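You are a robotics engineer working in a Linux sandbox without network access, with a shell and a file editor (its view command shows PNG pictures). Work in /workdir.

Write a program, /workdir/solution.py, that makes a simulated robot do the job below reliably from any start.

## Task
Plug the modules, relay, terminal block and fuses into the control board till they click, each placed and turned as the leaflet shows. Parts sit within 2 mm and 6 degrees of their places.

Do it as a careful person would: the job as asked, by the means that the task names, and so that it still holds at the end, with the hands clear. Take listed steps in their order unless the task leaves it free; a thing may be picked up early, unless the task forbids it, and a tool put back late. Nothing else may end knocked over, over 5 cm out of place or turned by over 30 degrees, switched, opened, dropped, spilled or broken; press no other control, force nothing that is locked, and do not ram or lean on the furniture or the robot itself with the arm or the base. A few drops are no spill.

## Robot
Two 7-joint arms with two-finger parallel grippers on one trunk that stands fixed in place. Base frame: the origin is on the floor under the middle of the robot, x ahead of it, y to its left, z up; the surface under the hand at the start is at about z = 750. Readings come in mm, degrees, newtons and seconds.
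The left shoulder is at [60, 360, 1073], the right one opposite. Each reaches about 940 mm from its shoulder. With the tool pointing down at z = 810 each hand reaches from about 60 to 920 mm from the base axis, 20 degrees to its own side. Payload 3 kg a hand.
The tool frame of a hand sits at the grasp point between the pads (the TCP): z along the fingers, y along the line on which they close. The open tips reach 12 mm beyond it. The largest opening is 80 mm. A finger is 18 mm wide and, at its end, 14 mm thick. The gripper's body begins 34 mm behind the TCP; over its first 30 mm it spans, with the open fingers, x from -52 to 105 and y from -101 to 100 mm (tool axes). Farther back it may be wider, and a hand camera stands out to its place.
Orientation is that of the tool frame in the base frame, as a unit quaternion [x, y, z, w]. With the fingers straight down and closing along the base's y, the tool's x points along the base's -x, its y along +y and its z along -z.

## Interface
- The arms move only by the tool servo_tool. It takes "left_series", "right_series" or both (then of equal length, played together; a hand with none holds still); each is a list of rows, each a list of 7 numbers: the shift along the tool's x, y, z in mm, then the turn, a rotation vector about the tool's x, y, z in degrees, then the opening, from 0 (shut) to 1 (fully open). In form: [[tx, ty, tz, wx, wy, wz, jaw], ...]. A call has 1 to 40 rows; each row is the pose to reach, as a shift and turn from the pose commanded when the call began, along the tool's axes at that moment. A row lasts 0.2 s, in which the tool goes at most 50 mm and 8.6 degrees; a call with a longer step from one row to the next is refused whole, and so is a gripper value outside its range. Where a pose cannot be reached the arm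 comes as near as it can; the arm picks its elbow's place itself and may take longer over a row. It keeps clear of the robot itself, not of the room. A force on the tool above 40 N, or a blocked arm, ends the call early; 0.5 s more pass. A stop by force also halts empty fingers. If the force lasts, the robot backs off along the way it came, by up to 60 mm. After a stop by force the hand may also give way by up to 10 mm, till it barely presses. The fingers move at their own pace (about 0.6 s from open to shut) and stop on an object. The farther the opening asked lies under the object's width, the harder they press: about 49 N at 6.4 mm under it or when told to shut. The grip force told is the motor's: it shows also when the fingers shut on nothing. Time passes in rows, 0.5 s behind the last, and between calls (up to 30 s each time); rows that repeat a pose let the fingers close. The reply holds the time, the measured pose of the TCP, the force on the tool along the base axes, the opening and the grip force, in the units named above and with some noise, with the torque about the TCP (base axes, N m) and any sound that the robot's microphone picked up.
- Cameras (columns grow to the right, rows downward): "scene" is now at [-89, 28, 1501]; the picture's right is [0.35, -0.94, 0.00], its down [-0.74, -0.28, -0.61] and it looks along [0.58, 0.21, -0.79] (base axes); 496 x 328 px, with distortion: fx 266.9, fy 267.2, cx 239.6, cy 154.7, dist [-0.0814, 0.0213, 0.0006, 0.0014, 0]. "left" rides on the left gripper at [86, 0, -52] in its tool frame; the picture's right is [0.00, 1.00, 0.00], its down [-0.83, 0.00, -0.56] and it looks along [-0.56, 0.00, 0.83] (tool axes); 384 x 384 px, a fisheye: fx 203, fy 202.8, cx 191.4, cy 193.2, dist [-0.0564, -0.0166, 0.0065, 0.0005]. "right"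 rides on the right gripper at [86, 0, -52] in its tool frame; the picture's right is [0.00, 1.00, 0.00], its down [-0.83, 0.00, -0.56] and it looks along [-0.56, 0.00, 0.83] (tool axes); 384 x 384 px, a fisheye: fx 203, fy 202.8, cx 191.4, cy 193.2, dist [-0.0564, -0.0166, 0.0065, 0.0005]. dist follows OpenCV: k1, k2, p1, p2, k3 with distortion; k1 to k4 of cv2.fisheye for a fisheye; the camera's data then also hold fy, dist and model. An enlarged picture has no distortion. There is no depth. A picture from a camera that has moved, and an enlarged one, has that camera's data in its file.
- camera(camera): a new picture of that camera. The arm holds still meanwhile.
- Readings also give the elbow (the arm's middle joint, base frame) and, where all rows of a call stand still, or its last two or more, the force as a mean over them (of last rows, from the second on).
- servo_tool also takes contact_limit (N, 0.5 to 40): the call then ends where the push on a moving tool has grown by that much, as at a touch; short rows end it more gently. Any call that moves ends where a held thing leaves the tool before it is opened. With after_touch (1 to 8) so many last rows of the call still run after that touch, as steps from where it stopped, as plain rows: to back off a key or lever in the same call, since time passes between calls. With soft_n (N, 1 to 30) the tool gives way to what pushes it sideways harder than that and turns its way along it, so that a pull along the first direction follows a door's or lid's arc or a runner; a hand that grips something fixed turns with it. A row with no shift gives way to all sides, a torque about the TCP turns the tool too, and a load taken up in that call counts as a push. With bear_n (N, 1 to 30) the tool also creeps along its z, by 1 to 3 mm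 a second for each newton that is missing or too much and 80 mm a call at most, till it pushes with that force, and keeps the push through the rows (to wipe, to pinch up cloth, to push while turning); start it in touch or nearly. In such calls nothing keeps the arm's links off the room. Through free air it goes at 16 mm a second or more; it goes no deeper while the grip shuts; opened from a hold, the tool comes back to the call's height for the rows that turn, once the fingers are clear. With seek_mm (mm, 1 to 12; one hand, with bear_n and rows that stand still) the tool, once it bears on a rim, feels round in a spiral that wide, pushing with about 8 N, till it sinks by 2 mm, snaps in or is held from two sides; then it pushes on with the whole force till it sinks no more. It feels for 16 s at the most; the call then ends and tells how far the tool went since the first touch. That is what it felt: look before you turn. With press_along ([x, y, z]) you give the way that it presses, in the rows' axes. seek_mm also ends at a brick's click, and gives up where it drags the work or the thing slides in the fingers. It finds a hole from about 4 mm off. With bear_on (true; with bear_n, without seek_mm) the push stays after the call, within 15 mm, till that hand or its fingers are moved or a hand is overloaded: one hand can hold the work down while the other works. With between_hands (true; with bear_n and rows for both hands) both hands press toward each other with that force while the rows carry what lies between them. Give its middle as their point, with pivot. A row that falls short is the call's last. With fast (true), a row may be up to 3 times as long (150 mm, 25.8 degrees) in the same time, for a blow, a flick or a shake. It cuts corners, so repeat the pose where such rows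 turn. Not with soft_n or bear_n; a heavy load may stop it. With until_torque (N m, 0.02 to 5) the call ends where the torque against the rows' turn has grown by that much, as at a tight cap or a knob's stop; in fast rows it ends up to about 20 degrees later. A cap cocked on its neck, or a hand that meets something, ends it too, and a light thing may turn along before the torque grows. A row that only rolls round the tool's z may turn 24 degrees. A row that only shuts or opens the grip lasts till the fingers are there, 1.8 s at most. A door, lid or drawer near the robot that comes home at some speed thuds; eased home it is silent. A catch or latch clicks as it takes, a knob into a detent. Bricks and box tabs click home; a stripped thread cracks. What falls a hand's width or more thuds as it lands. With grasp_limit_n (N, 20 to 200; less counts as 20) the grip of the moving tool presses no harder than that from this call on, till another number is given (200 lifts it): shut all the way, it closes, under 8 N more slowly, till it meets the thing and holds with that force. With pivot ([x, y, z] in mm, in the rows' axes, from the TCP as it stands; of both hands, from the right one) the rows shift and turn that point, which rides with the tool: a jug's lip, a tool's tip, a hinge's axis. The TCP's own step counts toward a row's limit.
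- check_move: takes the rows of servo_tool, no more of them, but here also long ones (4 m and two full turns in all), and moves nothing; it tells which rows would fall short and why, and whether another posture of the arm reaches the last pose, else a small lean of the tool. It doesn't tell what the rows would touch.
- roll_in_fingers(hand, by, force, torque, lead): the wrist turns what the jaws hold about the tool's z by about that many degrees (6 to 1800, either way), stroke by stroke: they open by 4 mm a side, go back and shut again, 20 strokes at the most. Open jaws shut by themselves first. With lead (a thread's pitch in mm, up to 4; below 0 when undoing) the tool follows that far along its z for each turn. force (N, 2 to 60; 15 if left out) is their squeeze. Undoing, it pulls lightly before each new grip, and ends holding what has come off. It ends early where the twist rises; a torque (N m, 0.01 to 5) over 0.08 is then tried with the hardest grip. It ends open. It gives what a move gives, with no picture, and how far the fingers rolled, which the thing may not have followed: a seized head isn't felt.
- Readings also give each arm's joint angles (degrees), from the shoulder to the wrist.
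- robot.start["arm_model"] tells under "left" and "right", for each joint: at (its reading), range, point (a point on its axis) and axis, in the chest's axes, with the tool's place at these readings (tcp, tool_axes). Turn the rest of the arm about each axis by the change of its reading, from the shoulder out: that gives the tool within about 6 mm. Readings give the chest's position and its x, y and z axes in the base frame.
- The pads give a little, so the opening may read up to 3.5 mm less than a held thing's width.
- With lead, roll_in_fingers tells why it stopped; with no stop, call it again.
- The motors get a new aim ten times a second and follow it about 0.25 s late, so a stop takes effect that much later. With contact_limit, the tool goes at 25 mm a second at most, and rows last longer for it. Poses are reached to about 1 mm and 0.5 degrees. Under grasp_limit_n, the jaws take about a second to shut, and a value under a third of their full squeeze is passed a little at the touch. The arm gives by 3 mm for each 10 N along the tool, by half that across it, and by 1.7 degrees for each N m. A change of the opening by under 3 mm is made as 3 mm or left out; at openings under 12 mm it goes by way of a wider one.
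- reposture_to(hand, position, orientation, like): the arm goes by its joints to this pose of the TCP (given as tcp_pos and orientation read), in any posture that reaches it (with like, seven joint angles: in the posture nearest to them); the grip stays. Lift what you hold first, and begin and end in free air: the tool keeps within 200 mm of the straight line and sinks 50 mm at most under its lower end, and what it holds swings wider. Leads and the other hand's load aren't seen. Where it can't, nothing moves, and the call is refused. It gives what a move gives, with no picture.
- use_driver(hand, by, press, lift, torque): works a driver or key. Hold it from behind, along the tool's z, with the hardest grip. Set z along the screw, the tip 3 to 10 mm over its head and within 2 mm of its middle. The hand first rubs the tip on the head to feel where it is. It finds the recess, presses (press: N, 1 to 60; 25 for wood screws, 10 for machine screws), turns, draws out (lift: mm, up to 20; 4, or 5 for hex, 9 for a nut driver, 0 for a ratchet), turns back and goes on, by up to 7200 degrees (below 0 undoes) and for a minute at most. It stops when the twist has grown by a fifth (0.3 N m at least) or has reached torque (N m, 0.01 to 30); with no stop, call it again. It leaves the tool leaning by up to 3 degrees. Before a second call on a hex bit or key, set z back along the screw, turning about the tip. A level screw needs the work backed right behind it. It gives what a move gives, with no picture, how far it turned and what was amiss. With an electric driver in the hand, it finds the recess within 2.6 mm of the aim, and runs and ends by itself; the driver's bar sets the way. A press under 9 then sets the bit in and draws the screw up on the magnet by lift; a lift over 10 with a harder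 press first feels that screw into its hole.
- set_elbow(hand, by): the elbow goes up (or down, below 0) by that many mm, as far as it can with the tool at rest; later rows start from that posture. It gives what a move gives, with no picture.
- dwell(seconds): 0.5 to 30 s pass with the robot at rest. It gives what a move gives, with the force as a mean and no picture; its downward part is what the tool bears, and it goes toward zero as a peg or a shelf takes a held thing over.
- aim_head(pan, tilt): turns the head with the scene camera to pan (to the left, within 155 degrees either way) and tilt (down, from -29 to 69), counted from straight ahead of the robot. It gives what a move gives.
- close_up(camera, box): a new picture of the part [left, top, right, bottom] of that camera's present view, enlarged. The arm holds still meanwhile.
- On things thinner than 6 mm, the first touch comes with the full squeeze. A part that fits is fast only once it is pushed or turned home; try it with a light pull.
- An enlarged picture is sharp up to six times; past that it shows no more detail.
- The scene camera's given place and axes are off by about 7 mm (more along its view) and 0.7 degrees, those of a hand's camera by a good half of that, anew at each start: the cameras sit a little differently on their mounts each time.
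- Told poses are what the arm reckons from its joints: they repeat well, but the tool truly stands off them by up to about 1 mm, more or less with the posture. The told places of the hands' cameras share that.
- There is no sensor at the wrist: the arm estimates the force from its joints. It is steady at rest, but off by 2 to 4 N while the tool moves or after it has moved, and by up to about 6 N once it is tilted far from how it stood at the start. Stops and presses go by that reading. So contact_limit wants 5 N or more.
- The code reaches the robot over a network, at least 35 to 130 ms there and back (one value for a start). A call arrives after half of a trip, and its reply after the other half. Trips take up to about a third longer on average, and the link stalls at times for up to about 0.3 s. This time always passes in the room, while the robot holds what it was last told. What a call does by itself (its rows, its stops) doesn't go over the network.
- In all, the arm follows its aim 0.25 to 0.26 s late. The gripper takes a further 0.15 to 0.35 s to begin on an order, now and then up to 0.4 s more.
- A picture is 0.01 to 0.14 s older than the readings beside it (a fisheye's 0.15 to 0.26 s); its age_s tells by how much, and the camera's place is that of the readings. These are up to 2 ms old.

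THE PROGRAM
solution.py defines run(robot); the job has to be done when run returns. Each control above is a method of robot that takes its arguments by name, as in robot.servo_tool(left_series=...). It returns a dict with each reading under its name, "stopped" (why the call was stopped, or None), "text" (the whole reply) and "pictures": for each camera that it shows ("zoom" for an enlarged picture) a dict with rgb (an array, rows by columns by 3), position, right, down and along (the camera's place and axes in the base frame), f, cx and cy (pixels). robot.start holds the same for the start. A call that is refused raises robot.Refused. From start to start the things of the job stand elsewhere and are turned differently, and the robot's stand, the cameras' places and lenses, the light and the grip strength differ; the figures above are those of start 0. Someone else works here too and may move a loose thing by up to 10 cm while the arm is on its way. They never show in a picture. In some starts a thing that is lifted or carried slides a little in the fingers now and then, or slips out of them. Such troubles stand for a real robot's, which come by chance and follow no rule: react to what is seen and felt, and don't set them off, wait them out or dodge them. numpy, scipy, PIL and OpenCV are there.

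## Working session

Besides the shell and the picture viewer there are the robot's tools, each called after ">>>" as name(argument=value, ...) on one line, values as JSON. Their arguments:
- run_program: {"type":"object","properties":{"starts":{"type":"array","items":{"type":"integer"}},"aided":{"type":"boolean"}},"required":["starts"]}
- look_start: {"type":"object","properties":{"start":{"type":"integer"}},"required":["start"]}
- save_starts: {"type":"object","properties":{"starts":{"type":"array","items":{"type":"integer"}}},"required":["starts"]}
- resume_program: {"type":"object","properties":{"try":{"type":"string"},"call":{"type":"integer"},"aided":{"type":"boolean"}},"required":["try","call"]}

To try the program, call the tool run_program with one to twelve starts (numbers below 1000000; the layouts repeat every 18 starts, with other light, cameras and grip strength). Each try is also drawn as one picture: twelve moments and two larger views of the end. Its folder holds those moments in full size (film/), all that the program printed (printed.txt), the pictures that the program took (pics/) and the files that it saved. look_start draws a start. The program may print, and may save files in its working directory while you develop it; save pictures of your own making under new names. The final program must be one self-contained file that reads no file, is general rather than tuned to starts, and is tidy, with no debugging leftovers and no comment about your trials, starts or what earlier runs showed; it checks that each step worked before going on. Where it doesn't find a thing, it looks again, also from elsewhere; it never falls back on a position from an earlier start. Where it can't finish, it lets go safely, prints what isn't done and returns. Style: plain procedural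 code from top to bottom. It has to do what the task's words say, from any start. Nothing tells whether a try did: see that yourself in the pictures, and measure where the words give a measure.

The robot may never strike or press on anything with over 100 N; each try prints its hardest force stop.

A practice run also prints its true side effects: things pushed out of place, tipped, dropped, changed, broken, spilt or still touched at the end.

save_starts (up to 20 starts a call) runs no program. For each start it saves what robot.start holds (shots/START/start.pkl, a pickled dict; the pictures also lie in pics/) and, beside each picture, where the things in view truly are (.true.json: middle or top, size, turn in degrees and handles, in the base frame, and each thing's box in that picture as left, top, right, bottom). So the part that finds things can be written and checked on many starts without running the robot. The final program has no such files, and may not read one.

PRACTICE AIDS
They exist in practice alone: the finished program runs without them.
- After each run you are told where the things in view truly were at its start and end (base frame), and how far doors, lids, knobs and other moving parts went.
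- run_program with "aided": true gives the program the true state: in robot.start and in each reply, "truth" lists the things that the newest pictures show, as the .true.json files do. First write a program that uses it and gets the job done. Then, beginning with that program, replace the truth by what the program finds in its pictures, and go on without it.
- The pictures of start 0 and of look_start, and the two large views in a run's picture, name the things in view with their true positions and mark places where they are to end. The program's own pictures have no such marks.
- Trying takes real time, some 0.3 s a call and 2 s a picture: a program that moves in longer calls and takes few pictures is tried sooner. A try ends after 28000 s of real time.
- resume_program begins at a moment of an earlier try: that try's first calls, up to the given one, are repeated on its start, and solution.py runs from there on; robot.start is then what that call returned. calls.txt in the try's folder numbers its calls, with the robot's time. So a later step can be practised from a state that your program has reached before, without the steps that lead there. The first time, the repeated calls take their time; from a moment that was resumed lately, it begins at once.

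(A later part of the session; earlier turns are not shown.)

```bash
cd /workdir; cat src/10_head.py src/20_models.py src/30_vision.py
```

```text
import itertools

import cv2
import numpy as np
from scipy.optimize import least_squares
from scipy.spatial.transform import Rotation

EX, EY, EZ = np.eye(3)


def unit(v):
    return v / np.linalg.norm(v, axis=-1, keepdims=True)


def frame(turn=(0, 0, 0), shift=(0, 0, 0)):
    """A 4 x 4 pose from a rotation vector in degrees and a shift in mm."""
    pose = np.eye(4)
    pose[:3, :3] = Rotation.from_rotvec(np.array(turn, float), degrees=True).as_matrix()
    pose[:3, 3] = shift
    return pose


def posed(axes, place):
    """A pose from its x, y and z axes and its origin."""
    return frame(Rotation.from_matrix(np.array(axes, float).T).as_rotvec(degrees=True), place)


def turn_of(pose):
    return Rotation.from_matrix(pose[:3, :3]).as_rotvec(degrees=True)


def inverse(pose):
    return np.linalg.inv(pose)


def carry(pose, points):
    return np.asarray(points, float) @ pose[:3, :3].T + pose[:3, 3]


def nudged(pose, step):
    """The pose shifted by step[:3] and turned about its own origin by step[3:], both in outer axes."""
    new = frame(step[3:]) @ pose
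    new[:3, 3] = pose[:3, 3] + step[:3]
    return new


def apart(a, b):
    """The step that nudges pose b into pose a."""
    return np.r_[a[:3, 3] - b[:3, 3], turn_of(a @ inverse(b))]


def close(a, b, mm, degrees):
    step = apart(a, b)
    return np.linalg.norm(step[:3]) < mm and np.linalg.norm(step[3:]) < degrees
# Each stuff's red, green and blue when the mat is in balance, and how far its hue, saturation and log brightness stray.
COLOURS = {
    'mat': (66, 89, 109, 0.010, 0.025, 0.60), 'black': (44, 41, 38, 0.020, 0.030, 0.45),
    'steel': (165, 158, 145, 0.015, 0.025, 0.45), 'cream': (186, 172, 140, 0.012, 0.022, 0.45),
    'wood': (169, 138, 90, 0.015, 0.030, 0.50), 'gold': (155, 124, 62, 0.015, 0.070, 0.55),
    'red': (150, 42, 36, 0.040, 0.130, 0.60), 'orange': (195, 112, 44, 0.016, 0.060, 0.60),
    'green': (50, 128, 62, 0.030, 0.080, 0.65), 'purple': (85, 47, 116, 0.025, 0.065, 0.70),
    'blue': (52, 93, 170, 0.012, 0.070, 0.55), 'navy': (55, 80, 130, 0.012, 0.065, 0.50),
}
STUFF = {name: k for k, name in enumerate(COLOURS)}
BACKGROUND = STUFF['mat']
PITCH = 2.54


def misfit_table():
    """For every colour, in steps of 4, how badly it suits each stuff, from 0 to 4."""
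    colours = np.stack(np.meshgrid(*[np.arange(3, 257, 4.0)] * 3, indexing='ij'), -1)
    total, white, costs = colours.sum(-1), np.array([0.345, 0.336, 0.319]), []
    for name, (*like, hue, saturation, light) in COLOURS.items():
        tint = np.array(like) / sum(like) - white
        off = colours / total[..., None] - white - tint
        along = off @ unit(tint)
        cost = ((off ** 2).sum(-1) - along ** 2) / (hue + 2 / total) ** 2 + along ** 2 / (saturation + 3 / total) ** 2
        costs.append(np.minimum(0.5 * cost + 0.5 * (np.log(total / sum(like)) / light) ** 2, 2.5 if name == 'mat' else 4))
    return np.stack(costs, -1).astype(np.float32)


def block_edges(middle, half, disc, spacing):
    """Points along a block's edges, each with the edge's direction and the normals of its two faces."""
    if disc:
        for angle in np.arange(0, 2 * np.pi, spacing / half[0]):
            out = np.array([np.cos(angle), np.sin(angle), 0])
            yield middle + out * half[0] + EZ * half[2], np.cross(EZ, out), (EZ, EZ + out)
        return
    for k, si, sj in itertools.product(range(3), (-1, 1), (-1, 1)):
        run, a, b = np.eye(3)[k], si * np.eye(3)[k - 1], sj * np.eye(3)[k - 2]
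        count = int(2 * half[k] / spacing)
        for t in (2 * np.arange(count) + 1 - count) / max(count, 1):
            yield middle + (a + b + run * t) * half, run, (a, b)


def make_model(blocks, spacing):
    """A model from blocks (stuff, middle, size and maybe 'disc'), with points along the blocks' edges."""
    owner, points, runs, faces = zip(*((n, *edge) for n, block in enumerate(blocks)
                                       for edge in block_edges(block[1], np.array(block[2]) / 2, len(block) > 3, spacing)))
    middles, sizes = (np.array([block[k] for block in blocks], float) for k in (1, 2))
    low, high = middles - sizes / 2, middles + sizes / 2
    return dict(points=np.array(points), runs=np.array(runs), faces=np.array(faces), owner=np.array(owner),
                low=low, high=high, middle=(low.min(0) + high.max(0)) / 2,
                radius=np.linalg.norm(high.max(0) - low.min(0)) / 2,
                stuff=np.array([STUFF[block[0]] for block in blocks]))


def bounds(model):
    return model['low'].min(0), model['high'].max(0)


def hand_boxes(gap, margin=0.0):
    """The fingers, the gripper's body and its camera as boxes in the tool frame."""
    boxes = [((-21, -104, -100), (21, 104, -34)), ((-52, -16, -88), (-20, 16, -46))]
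    for side in (-1, 1):
        for wide, inner, outer, back, front in ((9, 0, 14, -7, 12), (10, 8, 20, -15, -7), (11, 9, 28, -34, -15)):
            ys = sorted((side * (gap / 2 + inner), side * (gap / 2 + outer)))
            boxes.append(((-wide, ys[0], back), (wide, ys[1], front)))
    boxes = np.array(boxes, float)
    return boxes[:, 0] - margin, boxes[:, 1] + margin


def board_blocks():
    """The control board: x to its right, y to its back, z up from the middle of its top face."""
    sockets = [('black', (-46, -21 + y), (40.6, 5.25)) for y in (-7.62, 7.62)]
    for x in (-57, -19, 19, 57):
        sockets += [('red', (x - 6.35, 30), (5.25, 22.8)), ('black', (x + 6.35, 30), (5.25, 22.8))]
    sockets += [('cream', (19, -6), (24.05, 10.05)), ('cream', (19, -36), (24.05, 10.05)),
                ('cream', (51.9, -6), (5.25, 12.65)), ('cream', (64.1, -6), (5.25, 7.55)),
                ('green', (58, -38), (24.45, 12.05))]
    return ([(stuff, (*middle, SOCKET_TOP / 2), (*size, SOCKET_TOP)) for stuff, middle, size in sockets]
            + [('black', (0, 0, -0.8), (170, 110, 1.6)), ('wood', (0, 0, -13.5), (200, 124, 9))])


def holder_blocks():
    """The loose parts holder, from the middle of its underside."""
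    cups = [((-26, 26), (21.2, 14), (14, 7)), ((26, 26), (28.1, 14), (21, 7)), ((-26, -26), (22.6, 7.5), (15.5, 1.5)),
            ((26, -26), (22.6, 7.5), (15.5, 1.5))]
    return ([('steel', (0, 0, 2.4), (96, 104, 4.8))] + [('steel', (*at, 9), (*size, 8.5)) for at, size, _ in cups]
            + [('black', (*at, 13.25), (*hole, 0.1)) for at, _, hole in cups])


def pin_row(x, count, top, along_x=False):
    places = [(x, y) for y in (np.arange(count) - (count - 1) / 2) * PITCH]
    return [('gold', (*place[::-1 if along_x else 1], (top - 6) / 2), (0.64, 0.64, top + 6)) for place in places]


# A part's frame has the board's axes when it is plugged in, and its origin where it then meets its socket.
def processor_blocks():
    return ([('navy', (0, 0, 3.35), (44.8, 18.3, 1.6)), ('steel', (-17, 0, 7.3), (13.6, 11.9, 6.3)),
             ('black', (-23.8, 0, 7.3), (0.2, 9, 3.8)), ('black', (5.1, 0, 4.6), (10, 10, 0.9)),
             ('steel', (16.5, 0, 5.15), (4.5, 5.9, 2))]
            + [('black', (0, y, 1.27), (38.1, 2.54, 2.54)) for y in (-7.62, 7.62)]
            + pin_row(-7.62, 15, 4.95, True) + pin_row(7.62, 15, 4.95, True))


def driver_blocks(stuff):
    return ([(stuff, (0, 0, 3.35), (15.2, 20.3, 1.6)), (stuff, (0, 2.45, 5.6), (11.2, 13.85, 2.9)),
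             ('red', (-6.35, 0, 1.27), (2.54, 20.25, 2.54)), ('black', (6.35, 0, 1.27), (2.54, 20.25, 2.54)),
             ('steel', (0, -7.7, 5.15), (4.6, 4.6, 2), 'disc')]
            + [(stuff, (2.55 * k, 2.45, 11.6), (1, 13.85, 9.05)) for k in range(-2, 3)]
            + pin_row(-6.35, 8, 4.95) + pin_row(6.35, 8, 4.95))


def relay_blocks():
    return ([('orange', (0, 0, 7.75), axis + (18.2, 14.5, 14.5)) for axis in (EX, EY, EZ)]
            + [('black', (-7.1, 0, 15.5), (3, 13.2, 0.1))] + pin_row(-6.1, 4, 0) + pin_row(6.1, 2, 0))


def terminal_blocks():
    ways = np.arange(-3, 4, 2) * PITCH
    return ([('green', (0, 0, 6.2), (20.7, 12.5, 12)), ('green', (0, 0, -3.55), (19.9, 6.75, 7.5))]
            + [('steel', (x, -2.45, 12.2), (3.85, 3.85, 0.2), 'disc') for x in ways]
            + [('black', (x, -6.25, 5.25), (3.4, 0.2, 4.5)) for x in ways])


def fuse_blocks(stuff):
    return ([(stuff, (0, 0, 5.35), (18.5, 4.2, 10.7)), (stuff, (0, 0, 11.6), (19.2, 5.2, 1.8))]
            + [('steel', (x, 0, -3.25), (5.25, 0.65, 6.5)) for x in (-4.65, 4.65)])


MISFITS = misfit_table()
SOCKET_TOP = 8.45
BOARD_HEIGHT = 17.0
HOLDER = make_model(holder_blocks(), 1.5)
BOARD = make_model(board_blocks(), 1.5)
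MODELS = {name: make_model(blocks, 0.7) for name, blocks in {
    'processor': processor_blocks(), 'purple driver': driver_blocks('purple'), 'green driver': driver_blocks('green'),
    'relay': relay_blocks(), 'terminal block': terminal_blocks(), 'red fuse': fuse_blocks('red'),
    'blue fuse': fuse_blocks('blue')}.items()}
# The leaflet's steps: each part with its socket on the board.
STEPS = [('processor', -46, -21), ('purple driver', -57, 30), ('purple driver', -19, 30), ('purple driver', 19, 30),
         ('green driver', 57, 30), ('relay', 58, -6), ('terminal block', 58, -38), ('red fuse', 19, -6),
         ('blue fuse', 19, -36)]
INNER_WEIGHT = 0.3


def project(view, points):
    local = carry(view['inward'], points)
    if 'dist' not in view:
        return local[..., :2] / np.maximum(local[..., 2:], 1.0) * view['f'] + view['centre']
    off = np.linalg.norm(local[..., :2], axis=-1, keepdims=True) + 1e-9
    angle = np.arctan2(off, local[..., 2:])
    return local[..., :2] / off * angle * np.polyval([*view['dist'][::-1], 1], angle ** 2) * view['f'] + view['centre']


def rays(view, pixels):
    flat = (np.asarray(pixels, float) - view['centre']) / view['f']
    return unit(np.concatenate([flat, np.ones(flat.shape[:-1] + (1,))], -1) @ view['pose'][:3, :3].T)


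def placed(view, pose):
    return dict(view, pose=pose, inward=inverse(pose))


def cast(eye, ways, low, high):
    """Distance along each ray to each axis-parallel box, infinite where it misses."""
    slow = (1 / np.where(np.abs(ways) < 1e-7, 1e-7, ways)).astype(np.float32)
    near, far = np.float32(0), np.float32(np.inf)
    for k in range(3):
        a = slow[:, k, None] * (low[:, k] - eye[k]).astype(np.float32)
        b = slow[:, k, None] * (high[:, k] - eye[k]).astype(np.float32)
        near, far = np.maximum(near, np.minimum(a, b)), np.minimum(far, np.maximum(a, b))
    return np.where(far > near, near, np.inf)


def screen_distance(view, ways):
    """How far each ray gets before it meets something known to stand in the view."""
    reach = np.full(len(ways), np.inf)
    for pose, low, high in view['screens']:
        eye = carry(inverse(pose), view['pose'][:3, 3])
        reach = np.minimum(reach, cast(eye, ways @ pose[:3, :3], low, high).min(1))
    return reach


def stuff_along(model, pose, view, ways):
    """The model's stuff that each ray meets first, or BACKGROUND, and the distance to it."""
    eye = carry(inverse(pose), view['pose'][:3, 3])
    reach = cast(eye, ways @ pose[:3, :3], model['low'], model['high'])
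    first = reach.min(1)
    return np.where(np.isfinite(first), model['stuff'][reach.argmin(1)], BACKGROUND), first


def misfit(colours, stuff):
    index = np.clip(colours / 4, 0, 63).astype(int)
    return MISFITS[index[..., 0], index[..., 1], index[..., 2], stuff]


def sample(view, pixels):
    grid = pixels.astype(np.float32)
    return cv2.remap(view['image'], grid[..., 0], grid[..., 1], cv2.INTER_LINEAR, borderMode=cv2.BORDER_REPLICATE)


def inside(view, pixels, margin=3):
    return ((pixels > margin) & (pixels < np.array(view['image'].shape[1::-1]) - 1 - margin)).all(-1)


def seen_edges(model, pose, view):
    """The model's edge points that the view should show: pixel, outward normal, stuff on both sides, and
    how each moves along its normal when the pose is nudged."""
    camera = view['pose'][:3, 3]
    eye = carry(inverse(pose), camera)
    toward = eye - model['points']
    facing = (np.einsum('nk,nfk->nf', toward, model['faces']) > 0).sum(1)
    world = carry(pose, model['points'])
    pixels = project(view, world)
    pick = np.nonzero((facing > 0) & inside(view, pixels))[0]
    length = np.linalg.norm(toward[pick], axis=1)
    reach = cast(eye, -toward[pick] / length[:, None], model['low'], model['high'])
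    reach[np.arange(len(pick)), model['owner'][pick]] = np.inf
    clear = np.minimum(reach.min(1, initial=np.inf), screen_distance(view, unit(world[pick] - camera)))
    pick = pick[clear > length - 0.1]
    world, pixels = world[pick], pixels[pick]
    along = unit(project(view, world + 0.1 * model['runs'][pick] @ pose[:3, :3].T) - pixels + 1e-9)
    normal = along[:, ::-1] * [1, -1]
    outward = project(view, world + 0.1 * model['faces'][pick].sum(1) @ pose[:3, :3].T) - pixels
    normal *= np.where((outward * normal).sum(1) < 0, -1, 1)[:, None]
    slope = np.stack([((project(view, world + 0.1 * e) - pixels) * normal).sum(1) * 10 for e in (EX, EY, EZ)], 1)
    own = model['stuff'][model['owner'][pick]]
    beyond = stuff_along(model, pose, view, rays(view, pixels + 1.5 * normal))[0]
    outline = facing[pick] == 1
    return dict(pick=pick, pixels=pixels, normal=normal, own=own, beyond=np.where(outline, beyond, own),
                outline=outline, slope=np.c_[slope, np.radians(np.cross(world - pose[:3, 3], slope))])


def edge_profiles(view, edges, steps):
    tangent = edges['normal'][:, ::-1] * [1, -1]
    line = edges['pixels'][:, None] + edges['normal'][:, None] * steps[:, None]
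    return sum(sample(view, line + k * tangent[:, None]) for k in (-1.5, 0, 1.5)) / 3


def border_strength(view, edges, steps):
    """Along each edge point's normal, how much each place looks like the border between its two stuffs (0 to 1)."""
    colours = edge_profiles(view, edges, steps)
    lean = np.clip(misfit(colours, edges['beyond'][:, None]) - misfit(colours, edges['own'][:, None]), -1.5, 1.5)
    kernel = np.array([[1, 1, 1, 0, -1, -1, -1]], np.float32) / 9
    return np.maximum(cv2.filter2D(lean.astype(np.float32), -1, kernel, borderType=cv2.BORDER_REPLICATE), 0)


def best_peaks(strength, steps, reach):
    """For each row the offset and height of its best peak, near ones preferred."""
    middle = strength[:, 1:-1]
    peaks = (middle >= strength[:, 2:]) & (middle > strength[:, :-2]) & (np.abs(steps[1:-1]) <= reach)
    peaks &= (strength[:, 2:] > 0) & (strength[:, :-2] > 0)
    worth = np.where(peaks, np.sqrt(middle) * np.exp(-0.5 * (steps[1:-1] / reach) ** 2), 0)
    rows, k = np.arange(len(worth)), worth.argmax(1) + 1
    a, b, c = strength[rows, k - 1], strength[rows, k], strength[rows, k + 1]
    offset = steps[k] + (steps[1] - steps[0]) * np.clip(0.5 * (a - c) / np.minimum(a - 2 * b + c, -1e-6), -1, 1)
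    return offset, np.where(worth.max(1) > 0, b, 0)


def edge_offsets(model, pose, view, reach, sharp):
    """Finds the model's edges within reach (mm) of where the pose puts them: by colour, or by contrast if sharp.
    Gives the edges, their offsets in pixels, their weights and the reach in pixels."""
    edges = seen_edges(model, pose, view)
    usable = ((edges['own'] != edges['beyond']) | sharp) & ((edges['own'] != STUFF['gold']) | (reach < PITCH / 3))
    edges = {key: value[usable] for key, value in edges.items()}
    reach = max(reach * view['f'] / np.linalg.norm(pose[:3, 3] - view['pose'][:3, 3]), 1.5)
    if not len(edges['pick']):
        return edges, np.zeros(0), np.zeros(0), reach
    if sharp:
        steps = np.arange(-reach - 2, reach + 2.1, 0.5)
        colours = edge_profiles(view, edges, steps)
        contrast = np.linalg.norm(colours[:, 2:] - colours[:, :-2], axis=2)
        rise = cv2.filter2D(misfit(colours, edges['own'][:, None]), -1, np.array([[-1, -1, -1, 0, 1, 1, 1]]) / 3)
        contrast[(rise[:, 1:-1] < -0.4) & (edges['own'] != edges['beyond'])[:, None]] = 0
        offset, height = best_peaks(contrast, steps[1:-1], reach)
        weight = np.clip((height - 3) / 12, 0, 1) * np.where(edges['outline'], 1, INNER_WEIGHT)
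    else:
        stride = max(reach / 10, 0.7)
        steps = np.arange(-reach - 4 * stride, reach + 4.1 * stride, stride)
        offset, weight = best_peaks(border_strength(view, edges, steps), steps, reach)
    return edges, offset, weight, reach


def align(model, pose, views, reaches, sharp=False, doubt=None, prior=None):
    """Moves the pose till the model's edges lie on those of the views. doubt is the 6 x 6 covariance of the prior
    pose. Gives the pose, the share of edges that agree and the information that the views hold about the pose."""
    stiff = np.linalg.inv(np.diag([20.0] * 3 + [30.0] * 3) ** 2 if doubt is None else doubt)
    prior = pose if prior is None else prior
    agreed, known = 0.0, np.zeros((6, 6))
    for reach in reaches:
        found = [edge_offsets(model, pose, view, reach, sharp) for view in views]
        slope = np.concatenate([f[0]['slope'] / f[3] for f in found])
        offset = np.concatenate([f[1] / f[3] for f in found])
        weight = np.concatenate([f[2] for f in found])
        if weight.sum() < 5:
            return pose, 0.0, np.zeros((6, 6))
        step = np.zeros(6)
        for width in (1.0, 0.6, 0.4, 0.3, 0.25):
            trust = weight / (1 + ((offset - slope @ step) / width) ** 2) ** 2
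            known = slope.T * trust @ slope
            step = np.linalg.solve(known + stiff, slope.T @ (trust * offset) + stiff @ apart(prior, pose))
        pose = nudged(pose, step)
        counted = np.concatenate([(f[0]['own'] != f[0]['beyond']) | (f[0]['own'] == BACKGROUND) for f in found])
        agreed = ((weight > 0.2) & (np.abs(offset - slope @ step) < 0.5))[counted].sum() / max(counted.sum(), 1)
    return pose, agreed, known


def edge_candidates(model, pose, view, reach):
    """For each edge point that the view should show: how it moves when the pose is nudged, and the offsets (mm) and
    weights of the likeliest edges in the picture within reach of it."""
    edges = seen_edges(model, pose, view)
    edges = {key: value[edges['own'] != STUFF['gold']] for key, value in edges.items()}
    if not len(edges['pick']):
        return np.zeros((3, 0, 6))
    scale = view['f'] / np.linalg.norm(pose[:3, 3] - view['pose'][:3, 3])
    steps = np.arange(-reach * scale - 3, reach * scale + 3, 0.5)
    colours = edge_profiles(view, edges, steps)
    contrast = np.linalg.norm(colours[:, 7:-3] - colours[:, 3:-7], axis=2)
    suits = np.exp(-misfit(colours, edges['own'][:, None]) / 2)
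    inner, outer = suits[:, :-10], suits[:, 10:]
    apt = np.where((edges['own'] == edges['beyond'])[:, None], np.minimum(inner, outer), inner * (1.2 - outer))
    weight = np.clip((contrast - 4) / 14, 0, 1) * (0.25 + np.minimum(1.5 * apt, 0.75))
    weight *= contrast >= cv2.dilate(contrast, np.ones((1, 7)))
    best = np.argsort(-weight, axis=1)[:, :6]
    return edges['slope'] / scale, steps[5:-5][best] / scale, np.take_along_axis(weight, best, 1)


def hunt(model, pose, view, doubt, prior):
    """Aligns the model from many starts round the pose at once, each as far off as the doubt allows, and gives the
    pose in which most edges agree."""
    slope, offsets, weights = (column.astype(np.float32) for column in edge_candidates(model, pose, view, 3.5))
    stiff, wish = np.linalg.inv(doubt) * 0.25, apart(prior, pose)
    steps = np.random.default_rng(0).multivariate_normal(np.zeros(6), doubt, 160) * np.linspace(0, 1.2, 160)[:, None]
    products = (slope[:, :, None] * slope[:, None]).reshape(-1, 36)
    for width in (0.5, 0.5, 0.4, 0.4, 0.3, 0.3, 0.2, 0.2, 0.15, 0.15):
        misses = offsets - (steps.astype(np.float32) @ slope.T)[..., None]
        pulls = weights / (1 + (misses / width) ** 2) ** 2
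        total = pulls.sum(2) + 0.3
        known = ((1 - 0.3 / total) @ products).reshape(-1, 6, 6) + stiff
        push = ((pulls * misses).sum(2) / total) @ slope + (wish - steps) @ stiff
        steps += 1.5 * np.linalg.solve(known, push[..., None])[..., 0]
    score = pulls.max(2).sum(1) - 4 * ((wish - steps) @ stiff * (wish - steps)).sum(1)
    return nudged(pose, steps[score.argmax()])


def agreement(model, pose, view):
    """The share of the model's edges that the view bears out."""
    _, offsets, weights = edge_candidates(model, pose, view, 0.6)
    return (weights / (1 + (offsets / 0.3) ** 2) ** 2).max(1).sum() / (len(weights) + 10)


def tracked(model, pose, view, doubt=np.diag([2, 2, 2, 6, 6, 6]) ** 2):
    """The pose within the doubt of the given one that the view's edges bear out best."""
    found = pose
    for _ in range(3):
        last, found = found, hunt(model, found, view, doubt, pose)
        if close(found, last, 0.6, 2):
            break
    return found
```

```bash
cd /workdir; cat src/40_robot.py src/60_grips.py src/90_run.py
```

```text
OTHER = {'left': 'right', 'right': 'left'}
live = dict(clicked=False)
site = dict(loose=[], plugged=[], holders=[], spurned=[])
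hands = {'left': dict(side=1, jaw=80.0), 'right': dict(side=-1, jaw=80.0)}


def act(control, **arguments):
    """Calls a control of the robot and keeps its readings. A call that is refused counts as stopped."""
    try:
        live['now'] = getattr(live['robot'], control)(**arguments)
    except live['robot'].Refused as refusal:
        live['now'] = dict(live['now'], stopped=f'refused: {refusal}', heard='')
    live['clicked'] = live['clicked'] or 'snap' in live['now'].get('heard', '')
    return live['now']


def tool(hand):
    pose = frame(shift=live['now'][hand + '_tcp_pos'])
    pose[:3, :3] = Rotation.from_quat(live['now'][hand + '_orientation']).as_matrix()
    return pose


def gap(hand):
    return live['now'][hand + '_finger_gap']


def downward(heading, place=(0, 0, 0), lean=(0, 0, 0)):
    """The tool pointing down at a heading, then leaned by a rotation vector."""
    return frame(lean, place) @ frame((0, 0, heading)) @ frame((0, 180, 0))


def lean_and_heading(hand, pose):
    """The arguments of downward for a pose, with the heading counted within the wrist's range."""
    axis = np.cross(-EZ, pose[:3, 2])
    lean = unit(axis + 1e-12) * np.degrees(np.arctan2(np.linalg.norm(axis), -pose[2, 2]))
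    closing = (frame(-lean) @ pose)[:3, 1]
    reach = pose[:3, 3] - 200 * pose[:3, 2] - hands[hand]['shoulder']
    middle = np.degrees(np.arctan2(reach[1], reach[0])) - 45 * hands[hand]['side']
    return np.r_[lean, (np.degrees(np.arctan2(-closing[0], closing[1])) - middle + 180) % 360 - 180 + middle]


def between(hand, start, end, stride=35.0):
    """The poses on the direct way from start to end, a row's step apart."""
    a, b = (np.r_[pose[:3, 3], lean_and_heading(hand, pose)] for pose in (start, end))
    count = int(max(np.linalg.norm((b - a)[:3]) / stride, np.linalg.norm((b - a)[3:]) * 5 / stride)) + 1
    return [downward(c[6], c[:3], c[3:6]) for c in np.linspace(a, b, count + 1)[1:]]


def rows_for(hand, poses):
    back = inverse(tool(hand))
    return [[*map(float, (back @ pose)[:3, 3]), *map(float, turn_of(back @ pose)), hands[hand]['jaw'] / 80]
            for pose in poses]


def glide(hand, target, stride=35.0, **options):
    """Goes straight to the target and comes to rest; tells whether it got there."""
    for _ in range(6):
        poses = between(hand, tool(hand), target, stride)
        reply = act('servo_tool', **{hand + '_series': rows_for(hand, (poses + [target])[:20])}, **options)
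        if reply['stopped'] or len(poses) < 20:
            break
    miss = apart(target, tool(hand))
    return not reply['stopped'] and np.linalg.norm(miss[:3]) < 5 and np.linalg.norm(miss[3:]) < 3


def set_jaw(hand, opening, **options):
    hands[hand]['jaw'] = opening
    act('servo_tool', **{hand + '_series': [[0, 0, 0, 0, 0, 0, opening / 80]] * 3}, **options)


def told_camera(picture):
    return posed([picture['right'], picture['down'], picture['along']], picture['position'])


def camera(hand):
    return tool(hand) @ hands[hand]['mount'] @ hands[hand]['fix']


def view_of(hand, picture):
    """A picture of that hand's camera with its true pose, its white balance and the hands that stand in it."""
    told, other = told_camera(picture), OTHER[hand]
    at = told @ inverse(hands[hand]['mount'])
    view = dict(image=picture['rgb'].astype(np.float32) * hands[hand]['gain'], f=picture['f'], tool=at, backdrop=[],
                centre=np.array([picture['cx'], picture['cy']]),
                screens=[(at, *hand_boxes(gap(hand), 0.5)), (tool(other), *hand_boxes(gap(other), 1.5))])
    if picture.get('model') == 'fisheye':
        view['dist'] = picture['dist']
    return placed(view, told @ hands[hand]['fix'])


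def look(hand, point, radius):
    """An enlarged view from that hand's camera of a ball round the point."""
    whole = placed(view_of(hand, hands[hand]['lens']), camera(hand))
    half = int(np.clip(whole['f'] * np.arctan2(radius, np.linalg.norm(point - whole['pose'][:3, 3])), 32, 140))
    left, top = np.clip(project(whole, point) - half, 0, np.array(whole['image'].shape[1::-1]) - 2 * half).astype(int)
    box = [int(edge) for edge in (left, top, left + 2 * half, top + 2 * half)]
    return view_of(hand, live['robot'].close_up(camera=hand, box=box)['pictures']['zoom'])


def glance(hand):
    return view_of(hand, live['robot'].camera(camera=hand)['pictures'][hand])


def set_up(robot):
    live.update(robot=robot, now=robot.start)
    for hand, kit in hands.items():
        lens = robot.start['pictures'][hand]
        kit.update(lens=lens, mount=inverse(tool(hand)) @ told_camera(lens), fix=np.eye(4), gain=np.ones(3, np.float32))
        model = robot.start['arm_model'][hand]
        chest = posed(robot.start['chest axes'], robot.start['chest position'])
        kit.update(model=model, chest=chest, tip=posed(model['tool_axes'], model['tcp']),
                   shoulder=carry(chest, model['point'][0]))
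# For each kind of part: how far up it the giving pads reach, how far down it the taking tips reach, and the headings
# at which those may take it.
HOLDS = {'processor': (4.0, 0.7, (0, 180)), 'driver': (5.5, 7.5, (90, -90, 0, 180)),
         'relay': (6.0, 8.0, (0, 180, 90, -90)), 'block': (4.5, 6.5, (90, -90, 0, 180)), 'fuse': (4.8, 7.3, (0, 180))}
HOVER, NEAR = 70, 26
GENTLE, FIRM, PUSH = 20, 200, 30


def holds(part):
    return HOLDS[part['name'].split()[-1]]


def backed(pose, mm):
    return pose @ frame(shift=(0, 0, -mm))


def raised(pose, mm):
    return frame(shift=(0, 0, mm)) @ pose


def heights(part):
    return carry(part['pose'], part['model']['points'])[:, 2]


def rested(part):
    """The part set exactly on the mat, unless it lies on something higher."""
    height = heights(part).min() - site['mat'][2, 3]
    return dict(part, pose=raised(part['pose'], -height)) if height < 2.5 else part


def tip_height(pose, opening):
    return carry(pose, [(x, y * (opening / 2 + 14), 12) for x in (-9, 9) for y in (-1, 1)])[:, 2].min()


def grip_at(part, pose, use, spare):
    """The tool's pose in the part's frame, moved sideways onto the middle of what lies between the pads."""
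    points = carry(inverse(pose) @ part['pose'], part['model']['points'])
    ys = points[(np.abs(points[:, 0]) < 10) & (points[:, 2] < 12.3), 1]
    ys = ys if len(ys) else points[:, 1]
    return dict(at=inverse(part['pose']) @ pose @ frame(shift=(0, (ys.max() + ys.min()) / 2, 0)), use=use,
                width=np.ptp(ys), opening=max(np.ptp(ys) + 2 * spare, 13))


def off_the_floor(part, pose, opening):
    return raised(pose, max(0, heights(part).min() + 0.5 - tip_height(pose, opening)))


def top_grips(part, room):
    """The grips from which the left hand can plug the part in."""
    _, tip, headings = holds(part)
    grips = [grip_at(part, part['pose'] @ downward(heading, (0, 0, tip + 12)), 'plug', 5) for heading in headings]
    grips = [grip for grip in grips if plugging(seat_for(part), grip['at'], grip['width'], room) is not None]
    return grips + [dict(grip, opening=grip['opening'] - 4) for grip in grips if grip['opening'] > 17]


def side_grips(part):
    """The grips on the foot of a part that lies on its side, which leave its top free for the other hand."""
    k = np.abs(part['pose'][2, :2]).argmax()
    up, half = np.eye(3)[k] * np.sign(part['pose'][2, k]), part['model']['high'][:, k].max()
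    thick = half > 4
    corner = posed([-EZ, np.cross(up, EZ), -up], up * (4 - half + 2.5 * thick) + holds(part)[0] * EZ)
    for rise, lean, spare in itertools.product((0, 3.5, 7) if thick else [0], (10, 20) if thick else [0], (5, 2.5)):
        pose = part['pose'] @ frame(shift=up * rise) @ corner @ frame((0, -lean, 0)) @ frame(shift=(9, 0, -8))
        grip = grip_at(part, pose, 'give', spare)
        yield grip_at(part, off_the_floor(part, part['pose'] @ grip['at'], grip['opening']), 'give', spare)


def loose_grips(part):
    """Any grips that will do for moving the part, the surest first."""
    model, axes = part['model'], part['pose'][:3, :3]
    low, high = np.maximum(model['low'].min(0), (-99, -99, 0)), model['high'].max(0)
    body = carry(part['pose'], low + (high - low) * (np.indices((6, 6, 6)).reshape(3, -1).T + 0.5) / 6)
    level = axes[:, np.abs(axes[2]).argmin()]
    headings = np.degrees(np.arctan2(level[1], level[0])) + np.arange(0, 360, 10)
    upturned, scored = axes[2, 2] < -0.7, []
    for heading, tilt, lean in itertools.product(headings, (0, -15, 15), (0, -13, -25, -33, 15, 30, 43)):
        turn = downward(heading, body.mean(0)) @ frame((tilt, 0, 0)) @ frame((0, lean, 0))
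        askew = np.degrees(np.arccos(np.minimum(np.abs(turn[:3, 1] @ axes), 1)))
        for along, rise in itertools.product((0, -5, 5), (0, 1.5, 5, 10)) if askew.min() < 46 else []:
            pose = raised(off_the_floor(part, turn @ frame(shift=(along, 0, -3)), 30), rise)
            local = carry(inverse(pose), body)
            bite = ((np.abs(local[:, 0]) < 9) & (local[:, 2] < 12)).mean()
            if bite > 0.25:
                awkward = (askew + (0, 0, 25)).min() + abs(lean + 20 * upturned) / 4 + abs(tilt) / 2
                scored.append((awkward - 40 * bite, pose))
    for _, pose in sorted(scored, key=lambda item: item[0]):
        yield from (grip_at(part, pose, 'move', spare) for spare in (5, 2.5))


def rooms_for(part):
    """For each hand, all that it has to keep clear of with the other arm parked."""
    return {hand: np.vstack([standing(part), widened(limb(OTHER[hand], hands[OTHER[hand]]['parked']), 15)])
            for hand in hands}


def plugging(seat, at, width, room):
    """The left arm's posture over the socket from which it can plug the part in and let go, or None."""
    return posture_through('left', [raised(seat @ at, mm) for mm in (45, 20, 0)], width + 6, room)


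def reaching(hand, part, grip, room):
    """The plan by which the hand can come straight into the grip, or None."""
    way = [backed(rested(part)['pose'] @ grip['at'], mm) for mm in (HOVER, 48, NEAR, 12, 0)]
    posture = posture_through(hand, way, grip['opening'], room)
    return None if posture is None else dict(grip, hand=hand, pose=part['pose'] @ grip['at'], posture=posture)


def direct_ways(part, rooms):
    """The hands and grips that lead on to the socket without putting the part down."""
    upright = part['pose'][2, 2]
    if upright > 0.85:
        yield from (('left', grip) for grip in top_grips(part, rooms['left']))
    elif abs(upright) < 0.7:
        yield from (('right', grip) for grip in side_grips(rested(part)))


def moving_ways(part):
    for grip in loose_grips(rested(part)):
        yield from ((hand, grip) for hand in ('right', 'left'))


def first_plan(part, ways, rooms, like=None):
    """The plan for the first of the ways that has room and has not just failed, or None. With like, only ways much
    like that plan count, and they may pass a little closer to things."""
    for hand, grip in ways:
        pose = part['pose'] @ grip['at']
        if like and ((hand, grip['use']) != (like['hand'], like['use']) or not close(pose, like['pose'], 15, 15)):
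            continue
        if not any(close(pose, failed, 5, 15) for failed in site['spurned']):
            plan = reaching(hand, part, grip, widened(rooms[hand], -1.2 if like else 0))
            if plan is not None:
                return plan
    return None


def plan_pick(part, like=None):
    rooms = rooms_for(part)
    return first_plan(part, itertools.chain(direct_ways(part, rooms), moving_ways(part)), rooms, like)


def plan_move(part, like=None):
    return first_plan(part, moving_ways(part), rooms_for(part), like)


def plan_taking(part, grips, giver, like=None):
    """The left hand's plan for taking the part out of the right one, whose links are given, or None."""
    room = np.vstack([standing(), arm_solids('right', *giver), widened(hand_solids(giver[2], gap('right')), -2.5)])
    return first_plan(part, [('left', grip) for grip in grips], {'left': room}, like)


def plan_offering(part, held):
    """The right arm's posture in which it offers the part, low over the mat, or None."""
    rooms = rooms_for(part)
    grips = top_grips(part, rooms['left'])
    places = itertools.product((80, 110), (-110, -60), (100, 150, 50, 200, 0))
    for (z, y, x), swing, lean in itertools.product(places, (0, -25, 25), (45, 55)):
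        pose = frame((0, 0, swing), carry(site['mat'], (x, y, z))) @ downward(90, lean=(lean, 0, 0))
        posture = posture_through('right', [pose, backed(pose, 60)], 34, rooms['right'])
        if posture is not None and plan_taking(dict(part, pose=pose @ held), grips, links_at('right', posture)):
            return posture
    return None


def elbow_room(place, room):
    """How far the nearest thing on the table is from a place on it, up to 60 mm."""
    return clearance(rod(place + 5 * EZ, place + 20 * EZ, 30)[None], room[1:]) + 30


def free_places(part, room):
    """The places on the mat with room for the part, those that suit both arms first."""
    places = floor_grid(site['mat'], np.arange(-200, 241, 20.0), np.arange(-145, 100, 15.0)).reshape(-1, 3)
    left, right = (np.linalg.norm((places - hands[hand]['shoulder'])[:, :2], axis=1) for hand in ('left', 'right'))
    cost = np.linalg.norm(places - carry(site['mat'], (130, -115, 0)), axis=1)
    cost += 2 * np.maximum(right - 720, 0) + 3 * np.maximum(370 - left, 0) * (part['pose'][2, 2] > 0.7)
    spare = np.array([elbow_room(place, room) for place in places]) - part['model']['radius']
    cost += 4 * np.maximum(20 - spare, 0)
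    return [places[k] for k in cost.argsort() if spare[k] > 6][:25]


def plan_setting_down(hand, part, held):
    """A place from which the part can be picked up properly: the posture over it and the tool's pose there, or None.
    A part that stands on its head is laid down tipped, so that it settles on its side."""
    rooms = rooms_for(part)
    tips = (65, 50) if part['pose'][2, 2] < -0.7 else (0,)
    turns = (0, 45, -45, 90, -90, 135, -135, 180)
    for fussy, tip, place, turn in itertools.product((True, False), tips, free_places(part, rooms[hand]), turns):
        laid = dict(part, pose=frame((0, 0, turn)) @ part['pose'] @ inverse(held) @ frame((0, tip, 0)) @ held)
        laid['pose'][:3, 3] += place - (*middle_of(laid)[:2], heights(laid).min())
        if fussy and not first_plan(laid, itertools.islice(direct_ways(laid, rooms), 2), rooms):
            continue
        pose = laid['pose'] @ inverse(held)
        posture = posture_through(hand, [raised(pose, mm) for mm in (45, 20, 4)], gap(hand) + 10, rooms[hand])
        if posture is not None:
            return posture, pose
    return None


def open_ways(part):
    """The level shifts by which the part can slide without meeting anything, those that end in the open first."""
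    room, scored = standing(part), []
    for length, heading in itertools.product((25, 45, 65), range(0, 360, 15)):
        shift = carry(frame((0, 0, heading)), length * EX)
        spare = [clearance(solids(frame(shift=share * shift + 3 * EZ) @ part['pose'], *bounds(part['model']), 0), room[1:])
                 for share in np.linspace(0, 1, 6)]
        end = np.r_[(middle_of(part) + shift)[:2], site['mat'][2, 3]]
        inward = -max(carry(inverse(border), end)[1] for border in site['borders'])
        if min(spare) > min(spare[0], 0) - 1 and inward > 25:
            scored.append((min(elbow_room(end, room), 35) + min(inward, 90) / 2 + spare[-1] / 10, shift))
    return [shift for _, shift in sorted(scored, key=lambda item: -item[0])[:6]]


def dragging_ways(part, rooms):
    """The hands and poses in which shut fingertips can bear on the part's top and draw it into the open."""
    top, shifts, room = np.r_[middle_of(part)[:2], heights(part).max()], open_ways(part), standing(part)
    slants = sorted(itertools.product((0, -13, 13, -25, 25), (0, -15, 15, -28, 40, 50)), key=np.linalg.norm)
    for (tilt, lean), ahead, heading in itertools.product(slants, (0, 5), range(0, 360, 15)) if shifts else []:
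        pose = downward(heading, top + ahead * unit(shifts[0])) @ frame((tilt, 0, 0)) @ frame((0, lean, 0))
        pose = pose @ frame(shift=(8.5 * np.sign(lean), -13 * np.sign(tilt), -12))
        for shift, hand in itertools.product(shifts, hands) if clearance(hand_solids(pose, 0), room) >= 0 else []:
            drawn = [frame(shift=share * shift) @ pose for share in (0, 0.5, 1)]
            if posture_through(hand, drawn, 0, rooms[hand]) is not None:
                yield hand, dict(at=inverse(part['pose']) @ pose, use='drag', opening=0, shift=shift)


def plan_drag(part, like=None):
    rooms = rooms_for(part)
    return first_plan(part, dragging_ways(rested(part), rooms), rooms, like)


def in_the_way(part):
    """Whether the part lies on the board, or where the parts plugged in would leave no way to grip it."""
    beyond = (np.abs(carry(inverse(site['board']), middle_of(part))[:2]) - (85, 55)).max()
    if beyond < 0 or beyond > 50:
        return beyond < 0
    filled = [solids(seat_of(step), *bounds(MODELS[STEPS[step][0]]), 3) for step in range(len(STEPS))]
    return not first_plan(part, moving_ways(part), {hand: np.vstack([room, *filled])
                                                    for hand, room in rooms_for(part).items()})
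def assemble():
    """Frees the parts that lie in the way, then plugs in one part after the other in the leaflet's order."""
    find_parts()
    for _ in range(5):
        part = next(filter(in_the_way, site['loose']), None)
        say('===== in the way', part and part['name'])
        if part is None:
            break
        if not move_on(part):
            find_parts()
    for done, (name, *_) in enumerate(STEPS):
        unseen = 0
        for _ in range(14):
            live['tag'] = '%d %s' % (done, name)
            say('=====', name, round(live['now']['clock']))
            if not work_on(name):
                find_parts()
            unseen += all(part['name'] != name for part in site['loose'])
            if len(site['plugged']) > done or unseen > 2:
                break
        if len(site['plugged']) == done:
            return


def run(robot):
    set_up(robot)
    if find_board() and get_bearings():
        assemble()
        clear_away('right')
        clear_away('left')
    else:
        print('The board was not found, or the cameras could not be checked.')
    undone = [name for name, _, _ in STEPS[len(site['plugged']):]]
    print('Not plugged in: ' + ', '.join(undone) if undone else 'All parts are plugged in.')
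```

```bash
cd /workdir; cat tmp/dev.py tmp/h5.py tmp/p.py tmp/c.py tmp/t_log.py tmp/t_say.py
```

```text
import glob,pickle,sys,os
os.environ['OMP_NUM_THREADS']='1';os.environ['OPENBLAS_NUM_THREADS']='1'
sys.path.insert(0,'/workdir/tmp')
for _f in sorted(glob.glob('/workdir/src/[0-9]*.py')): exec(compile(open(_f).read(),_f,'exec'))
from mont import mont
np.set_printoptions(precision=2,suppress=True,linewidth=170)
def oldview(l,he=np.zeros(6),wb=(1,1,1)):
    p=l['pic']; cam=np.eye(4); cam[:3,:3]=Rotation.from_matrix(np.c_[p['right'],p['down'],p['along']]).as_matrix(); cam[:3,3]=p['position']
    tool=np.eye(4); tool[:3,:3]=l['pose'][1]; tool[:3,3]=l['pose'][0]
    v=dict(image=p['rgb'].astype(np.float32)*np.array(wb,np.float32),f=p['f'],centre=np.array([p['cx'],p['cy']]),screens=[(tool,*hand_boxes(l.get('gap',80),3))],told=cam,tool=tool,backdrop=[])
    return placed(v,cam@frame(he[3:],he[:3]))
def draw(model,pose,view,s=2,gam=0.8,im=None):
    if im is None: im=cv2.resize((255*np.clip(view['image'][...,::-1]/255.,0,1)**gam).astype(np.uint8),None,fx=s,fy=s,interpolation=cv2.INTER_CUBIC)
    if model is None: return im
    e=seen_edges(model,pose,view)
    for (u,v),q in zip(e['pixels'],e['outline']): cv2.circle(im,(int(((u+.5)*s-.5)*16),int(((v+.5)*s-.5)*16)),12,(0,255,255) if q else (255,255,0),-1,cv2.LINE_AA,4)
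    return im
def fit_dims(blocks,p,free,items,spacing,reaches,sharp=True,prior=1.0,verbose=True):
    """items: list of [pose, [views]]; each item's pose is free"""
    p=dict(p); p0=dict(p)
    for reach in reaches:
        m=make_model(blocks(p),spacing); D=[]
        for k in free:
            d=None
            for e in (1e-4,-1e-4):
                m2=make_model(blocks(dict(p,**{k:p[k]+e})),spacing)
                if m2['points'].shape==m['points'].shape: d=(m2['points']-m['points'])/e; break
            D.append(d if d is not None else np.zeros_like(m['points']))
        D=np.array(D); A=[];b=[];W=[]
        for n,(pose,views) in enumerate(items):
            for v in views:
                e,off,w,r=edge_offsets(m,pose,v,reach,sharp)
                J=np.zeros((len(off),len(free)+6*len(items))); J[:,len(free)+6*n:len(free)+6*n+6]=e['slope']
                J[:,:len(free)]=np.einsum('knj,nj->nk',D[:,e['pick']]@pose[:3,:3].T,e['slope'][:,:3])
                A.append(J/r);b.append(off/r);W.append(w)
        A=np.concatenate(A);b=np.concatenate(b);W=np.concatenate(W); x=np.zeros(A.shape[1])
        lam=np.r_[np.full(len(free),1/prior**2),np.full(6*len(items),1/25)]
        x0=np.r_[[p0[k]-p[k] for k in free],np.zeros(6*len(items))]
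        for width in(1,.6,.4,.3,.25):
            t=W/(1+((b-A@x)/width)**2)**2
            x=np.linalg.solve(A.T*t@A+np.diag(lam),A.T@(t*b)+lam*x0)
        for k,d in zip(free,x): p[k]+=d
        for n,it in enumerate(items): it[0]=nudged(it[0],x[len(free)+6*n:len(free)+6*n+6])
        if verbose: print(reach,'agree %.2f'%((W>.2)&(abs(b-A@x)<.5)).mean(),end='; ')
    print({k:round(float(v),2) for k,v in p.items()})
    return p

def load(folder):
    d=pickle.load(open(folder+'/log.pkl','rb')); d['views']=[]
    fix={l['hand']:l['fix'] for l in d['log']}; gain={l['hand']:l['gain'] for l in d['log']}
    for l in d['log']:
        v=dict(l,image=l['raw'].astype(np.float32)*gain[l['hand']],backdrop=[])
        d['views'].append(placed(v,l['tool']@l['mount']@fix[l['hand']]))
    return d
def tagged(d,start): return [v for v in d['views'] if (v['tag'] or '').startswith(start)]

def data(s): return load('/workdir/runs/%s_start%d'%('014' if s<9 else '015',s))
NAMES={'processor':'processor module','purple driver':'purple driver module','green driver':'green driver module','relay':'orange relay','terminal block':'terminal block','red fuse':'red blade fuse','blue fuse':'blue blade fuse'}
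SHORT={v:k for k,v in NAMES.items()}
import sys,re,numpy as np
np.set_printoptions(precision=1,suppress=True)
for r in sys.argv[1:]:
    name='';rows=[]
    for l in open('/workdir/runs/%s/said.txt'%r):
        w=l.split()
        if l.startswith('====='): name=w[1][:2]+w[2][0]
        v=lambda k:np.array(eval(w[k]))
        if l.startswith('offered off'): rows.append([name,v(2)])
        if l.startswith('held') and rows and len(rows[-1])==2: rows[-1].append(v(1))
        if l.startswith('seek') and rows and len(rows[-1])==3: rows[-1].append(v(1)); rows[-1].append('True' in l)
    D=np.array([x[1] for x in rows if x[0] in('pud','grd')])
    print(r,'drivers x',D[:,0],'rot',D[:,3:].mean(0),'others x',[x[1][0] for x in rows if x[0][:2] in('re','te') and x[0]!='ref'])
    for x in rows:
        if x[0] in('ref','blf') and len(x)>4: print('   ',x[0],'off',x[1],'held',x[2],'seek',x[3][:3],x[4])
import sys,re
for r in sys.argv[1:]:
    out=[];name=''
    for l in open('/workdir/runs/%s/said.txt'%r):
        w=l.split()
        if l.startswith('=====') and 'way' not in l: name=w[1][:3]+w[2][:1]*(not w[2].isdigit())
        elif l.startswith('seek'): out.append('| %s %s'%(name,'ok' if 'True' in l else 'z'+w[1].split(',')[2]))
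        elif l.startswith('touch'): out.append('t'+w[1]+':')
        elif l.startswith('press'): out.append('%.0f'%float(w[1].strip('[]').split(',')[2])+('C' if 'True' in l else '')+('S' if 'stop' in l else ''))
        elif l.startswith(('NOT','LOST','FIXED','badly','no way','not off','no plan','turned','not seen','neigh','dragged')): out.append('<'+' '.join(w[:2] if w[0] in('no','not') else w[:1])+'>')
    print(r,' '.join(out)[:int(1100)])
import pickle,sys,re
# c.py RUN regex before after : calls round those whose text matches
d=pickle.load(open('/workdir/runs/%s/log.pkl'%sys.argv[1],'rb')); T=d['txt']
b,a=int(sys.argv[3]),int(sys.argv[4]); n=0
for i,t in enumerate(T):
    if re.search(sys.argv[2],t[3]):
        h='left' if '(left hand)' in t[3] else 'right' if '(right hand)' in t[3] else 'left'
        print('--',t[0],h)
        for u in T[max(i-b,0):i+a+1]:
            g=lambda k:([l.split(': ',1)[1] for l in u[3].split('\n') if l.startswith(k)]+[''])[0].replace(' ','')
            st=([l for l in u[3].split('\n') if l.startswith('stopped')]+[''])[0]
            st=re.sub(r'.*?hand\): ','',st).replace('the force on the tool ','')[:28]
            print(' ',u[1][:5],{k[:4]:v for k,v in u[2].items() if k in('contact_limit','bear_n','grasp_limit_n')} or '',g('clock'),g(h+'_tcp'),g(h+'_wrist'),g(h+'_finger'),g(h+'_gripper'),st,g('heard'))
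        n+=1
        if len(sys.argv)>5 and n>=int(sys.argv[5]): break
import pickle, time
LOG, TXT = [], []
_view_of, _act = view_of, act
def view_of(hand, picture):
    v = _view_of(hand, picture)
    if picture is not hands[hand]['lens'] or not LOG:
        LOG.append(dict({k: v[k] for k in ('f', 'centre', 'tool', 'screens', 'dist') if k in v}, hand=hand, tag=live.get('tag'), raw=picture['rgb'], gain=hands[hand]['gain'],
                        mount=hands[hand]['mount'], fix=hands[hand]['fix'], gap=gap(hand), clock=live['now']['clock']))
    return v
def act(control, **kw):
    r = _act(control, **kw); TXT.append((live.get('tag'), control, {k: v for k, v in kw.items() if 'series' not in k}, r['text'])); return r
def save(**extra):
    keep = {k: ([{a: b for a, b in p.items() if a != 'model'} for p in v] if k in ('loose', 'plugged') else v) for k, v in site.items()}
    pickle.dump(dict(log=LOG, txt=TXT, site=keep, **extra), open('log.pkl', 'wb'))
np.set_printoptions(precision=2, suppress=True, linewidth=170)
SAID=[]
def say(*words):
    SAID.append(' '.join(np.array2string(w,precision=1,suppress_small=True,separator=',').replace(' ','') if isinstance(w,np.ndarray) else str(w) for w in words))
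_run=run
def run(robot):
    live['tag']='first'; t=time.process_time()
    try: _run(robot)
    finally:
        open('said.txt','w').write('\n'.join(SAID)+'\n'); save()
    print('plugged',len(site['plugged']),'cpu',round(time.process_time()-t))
```

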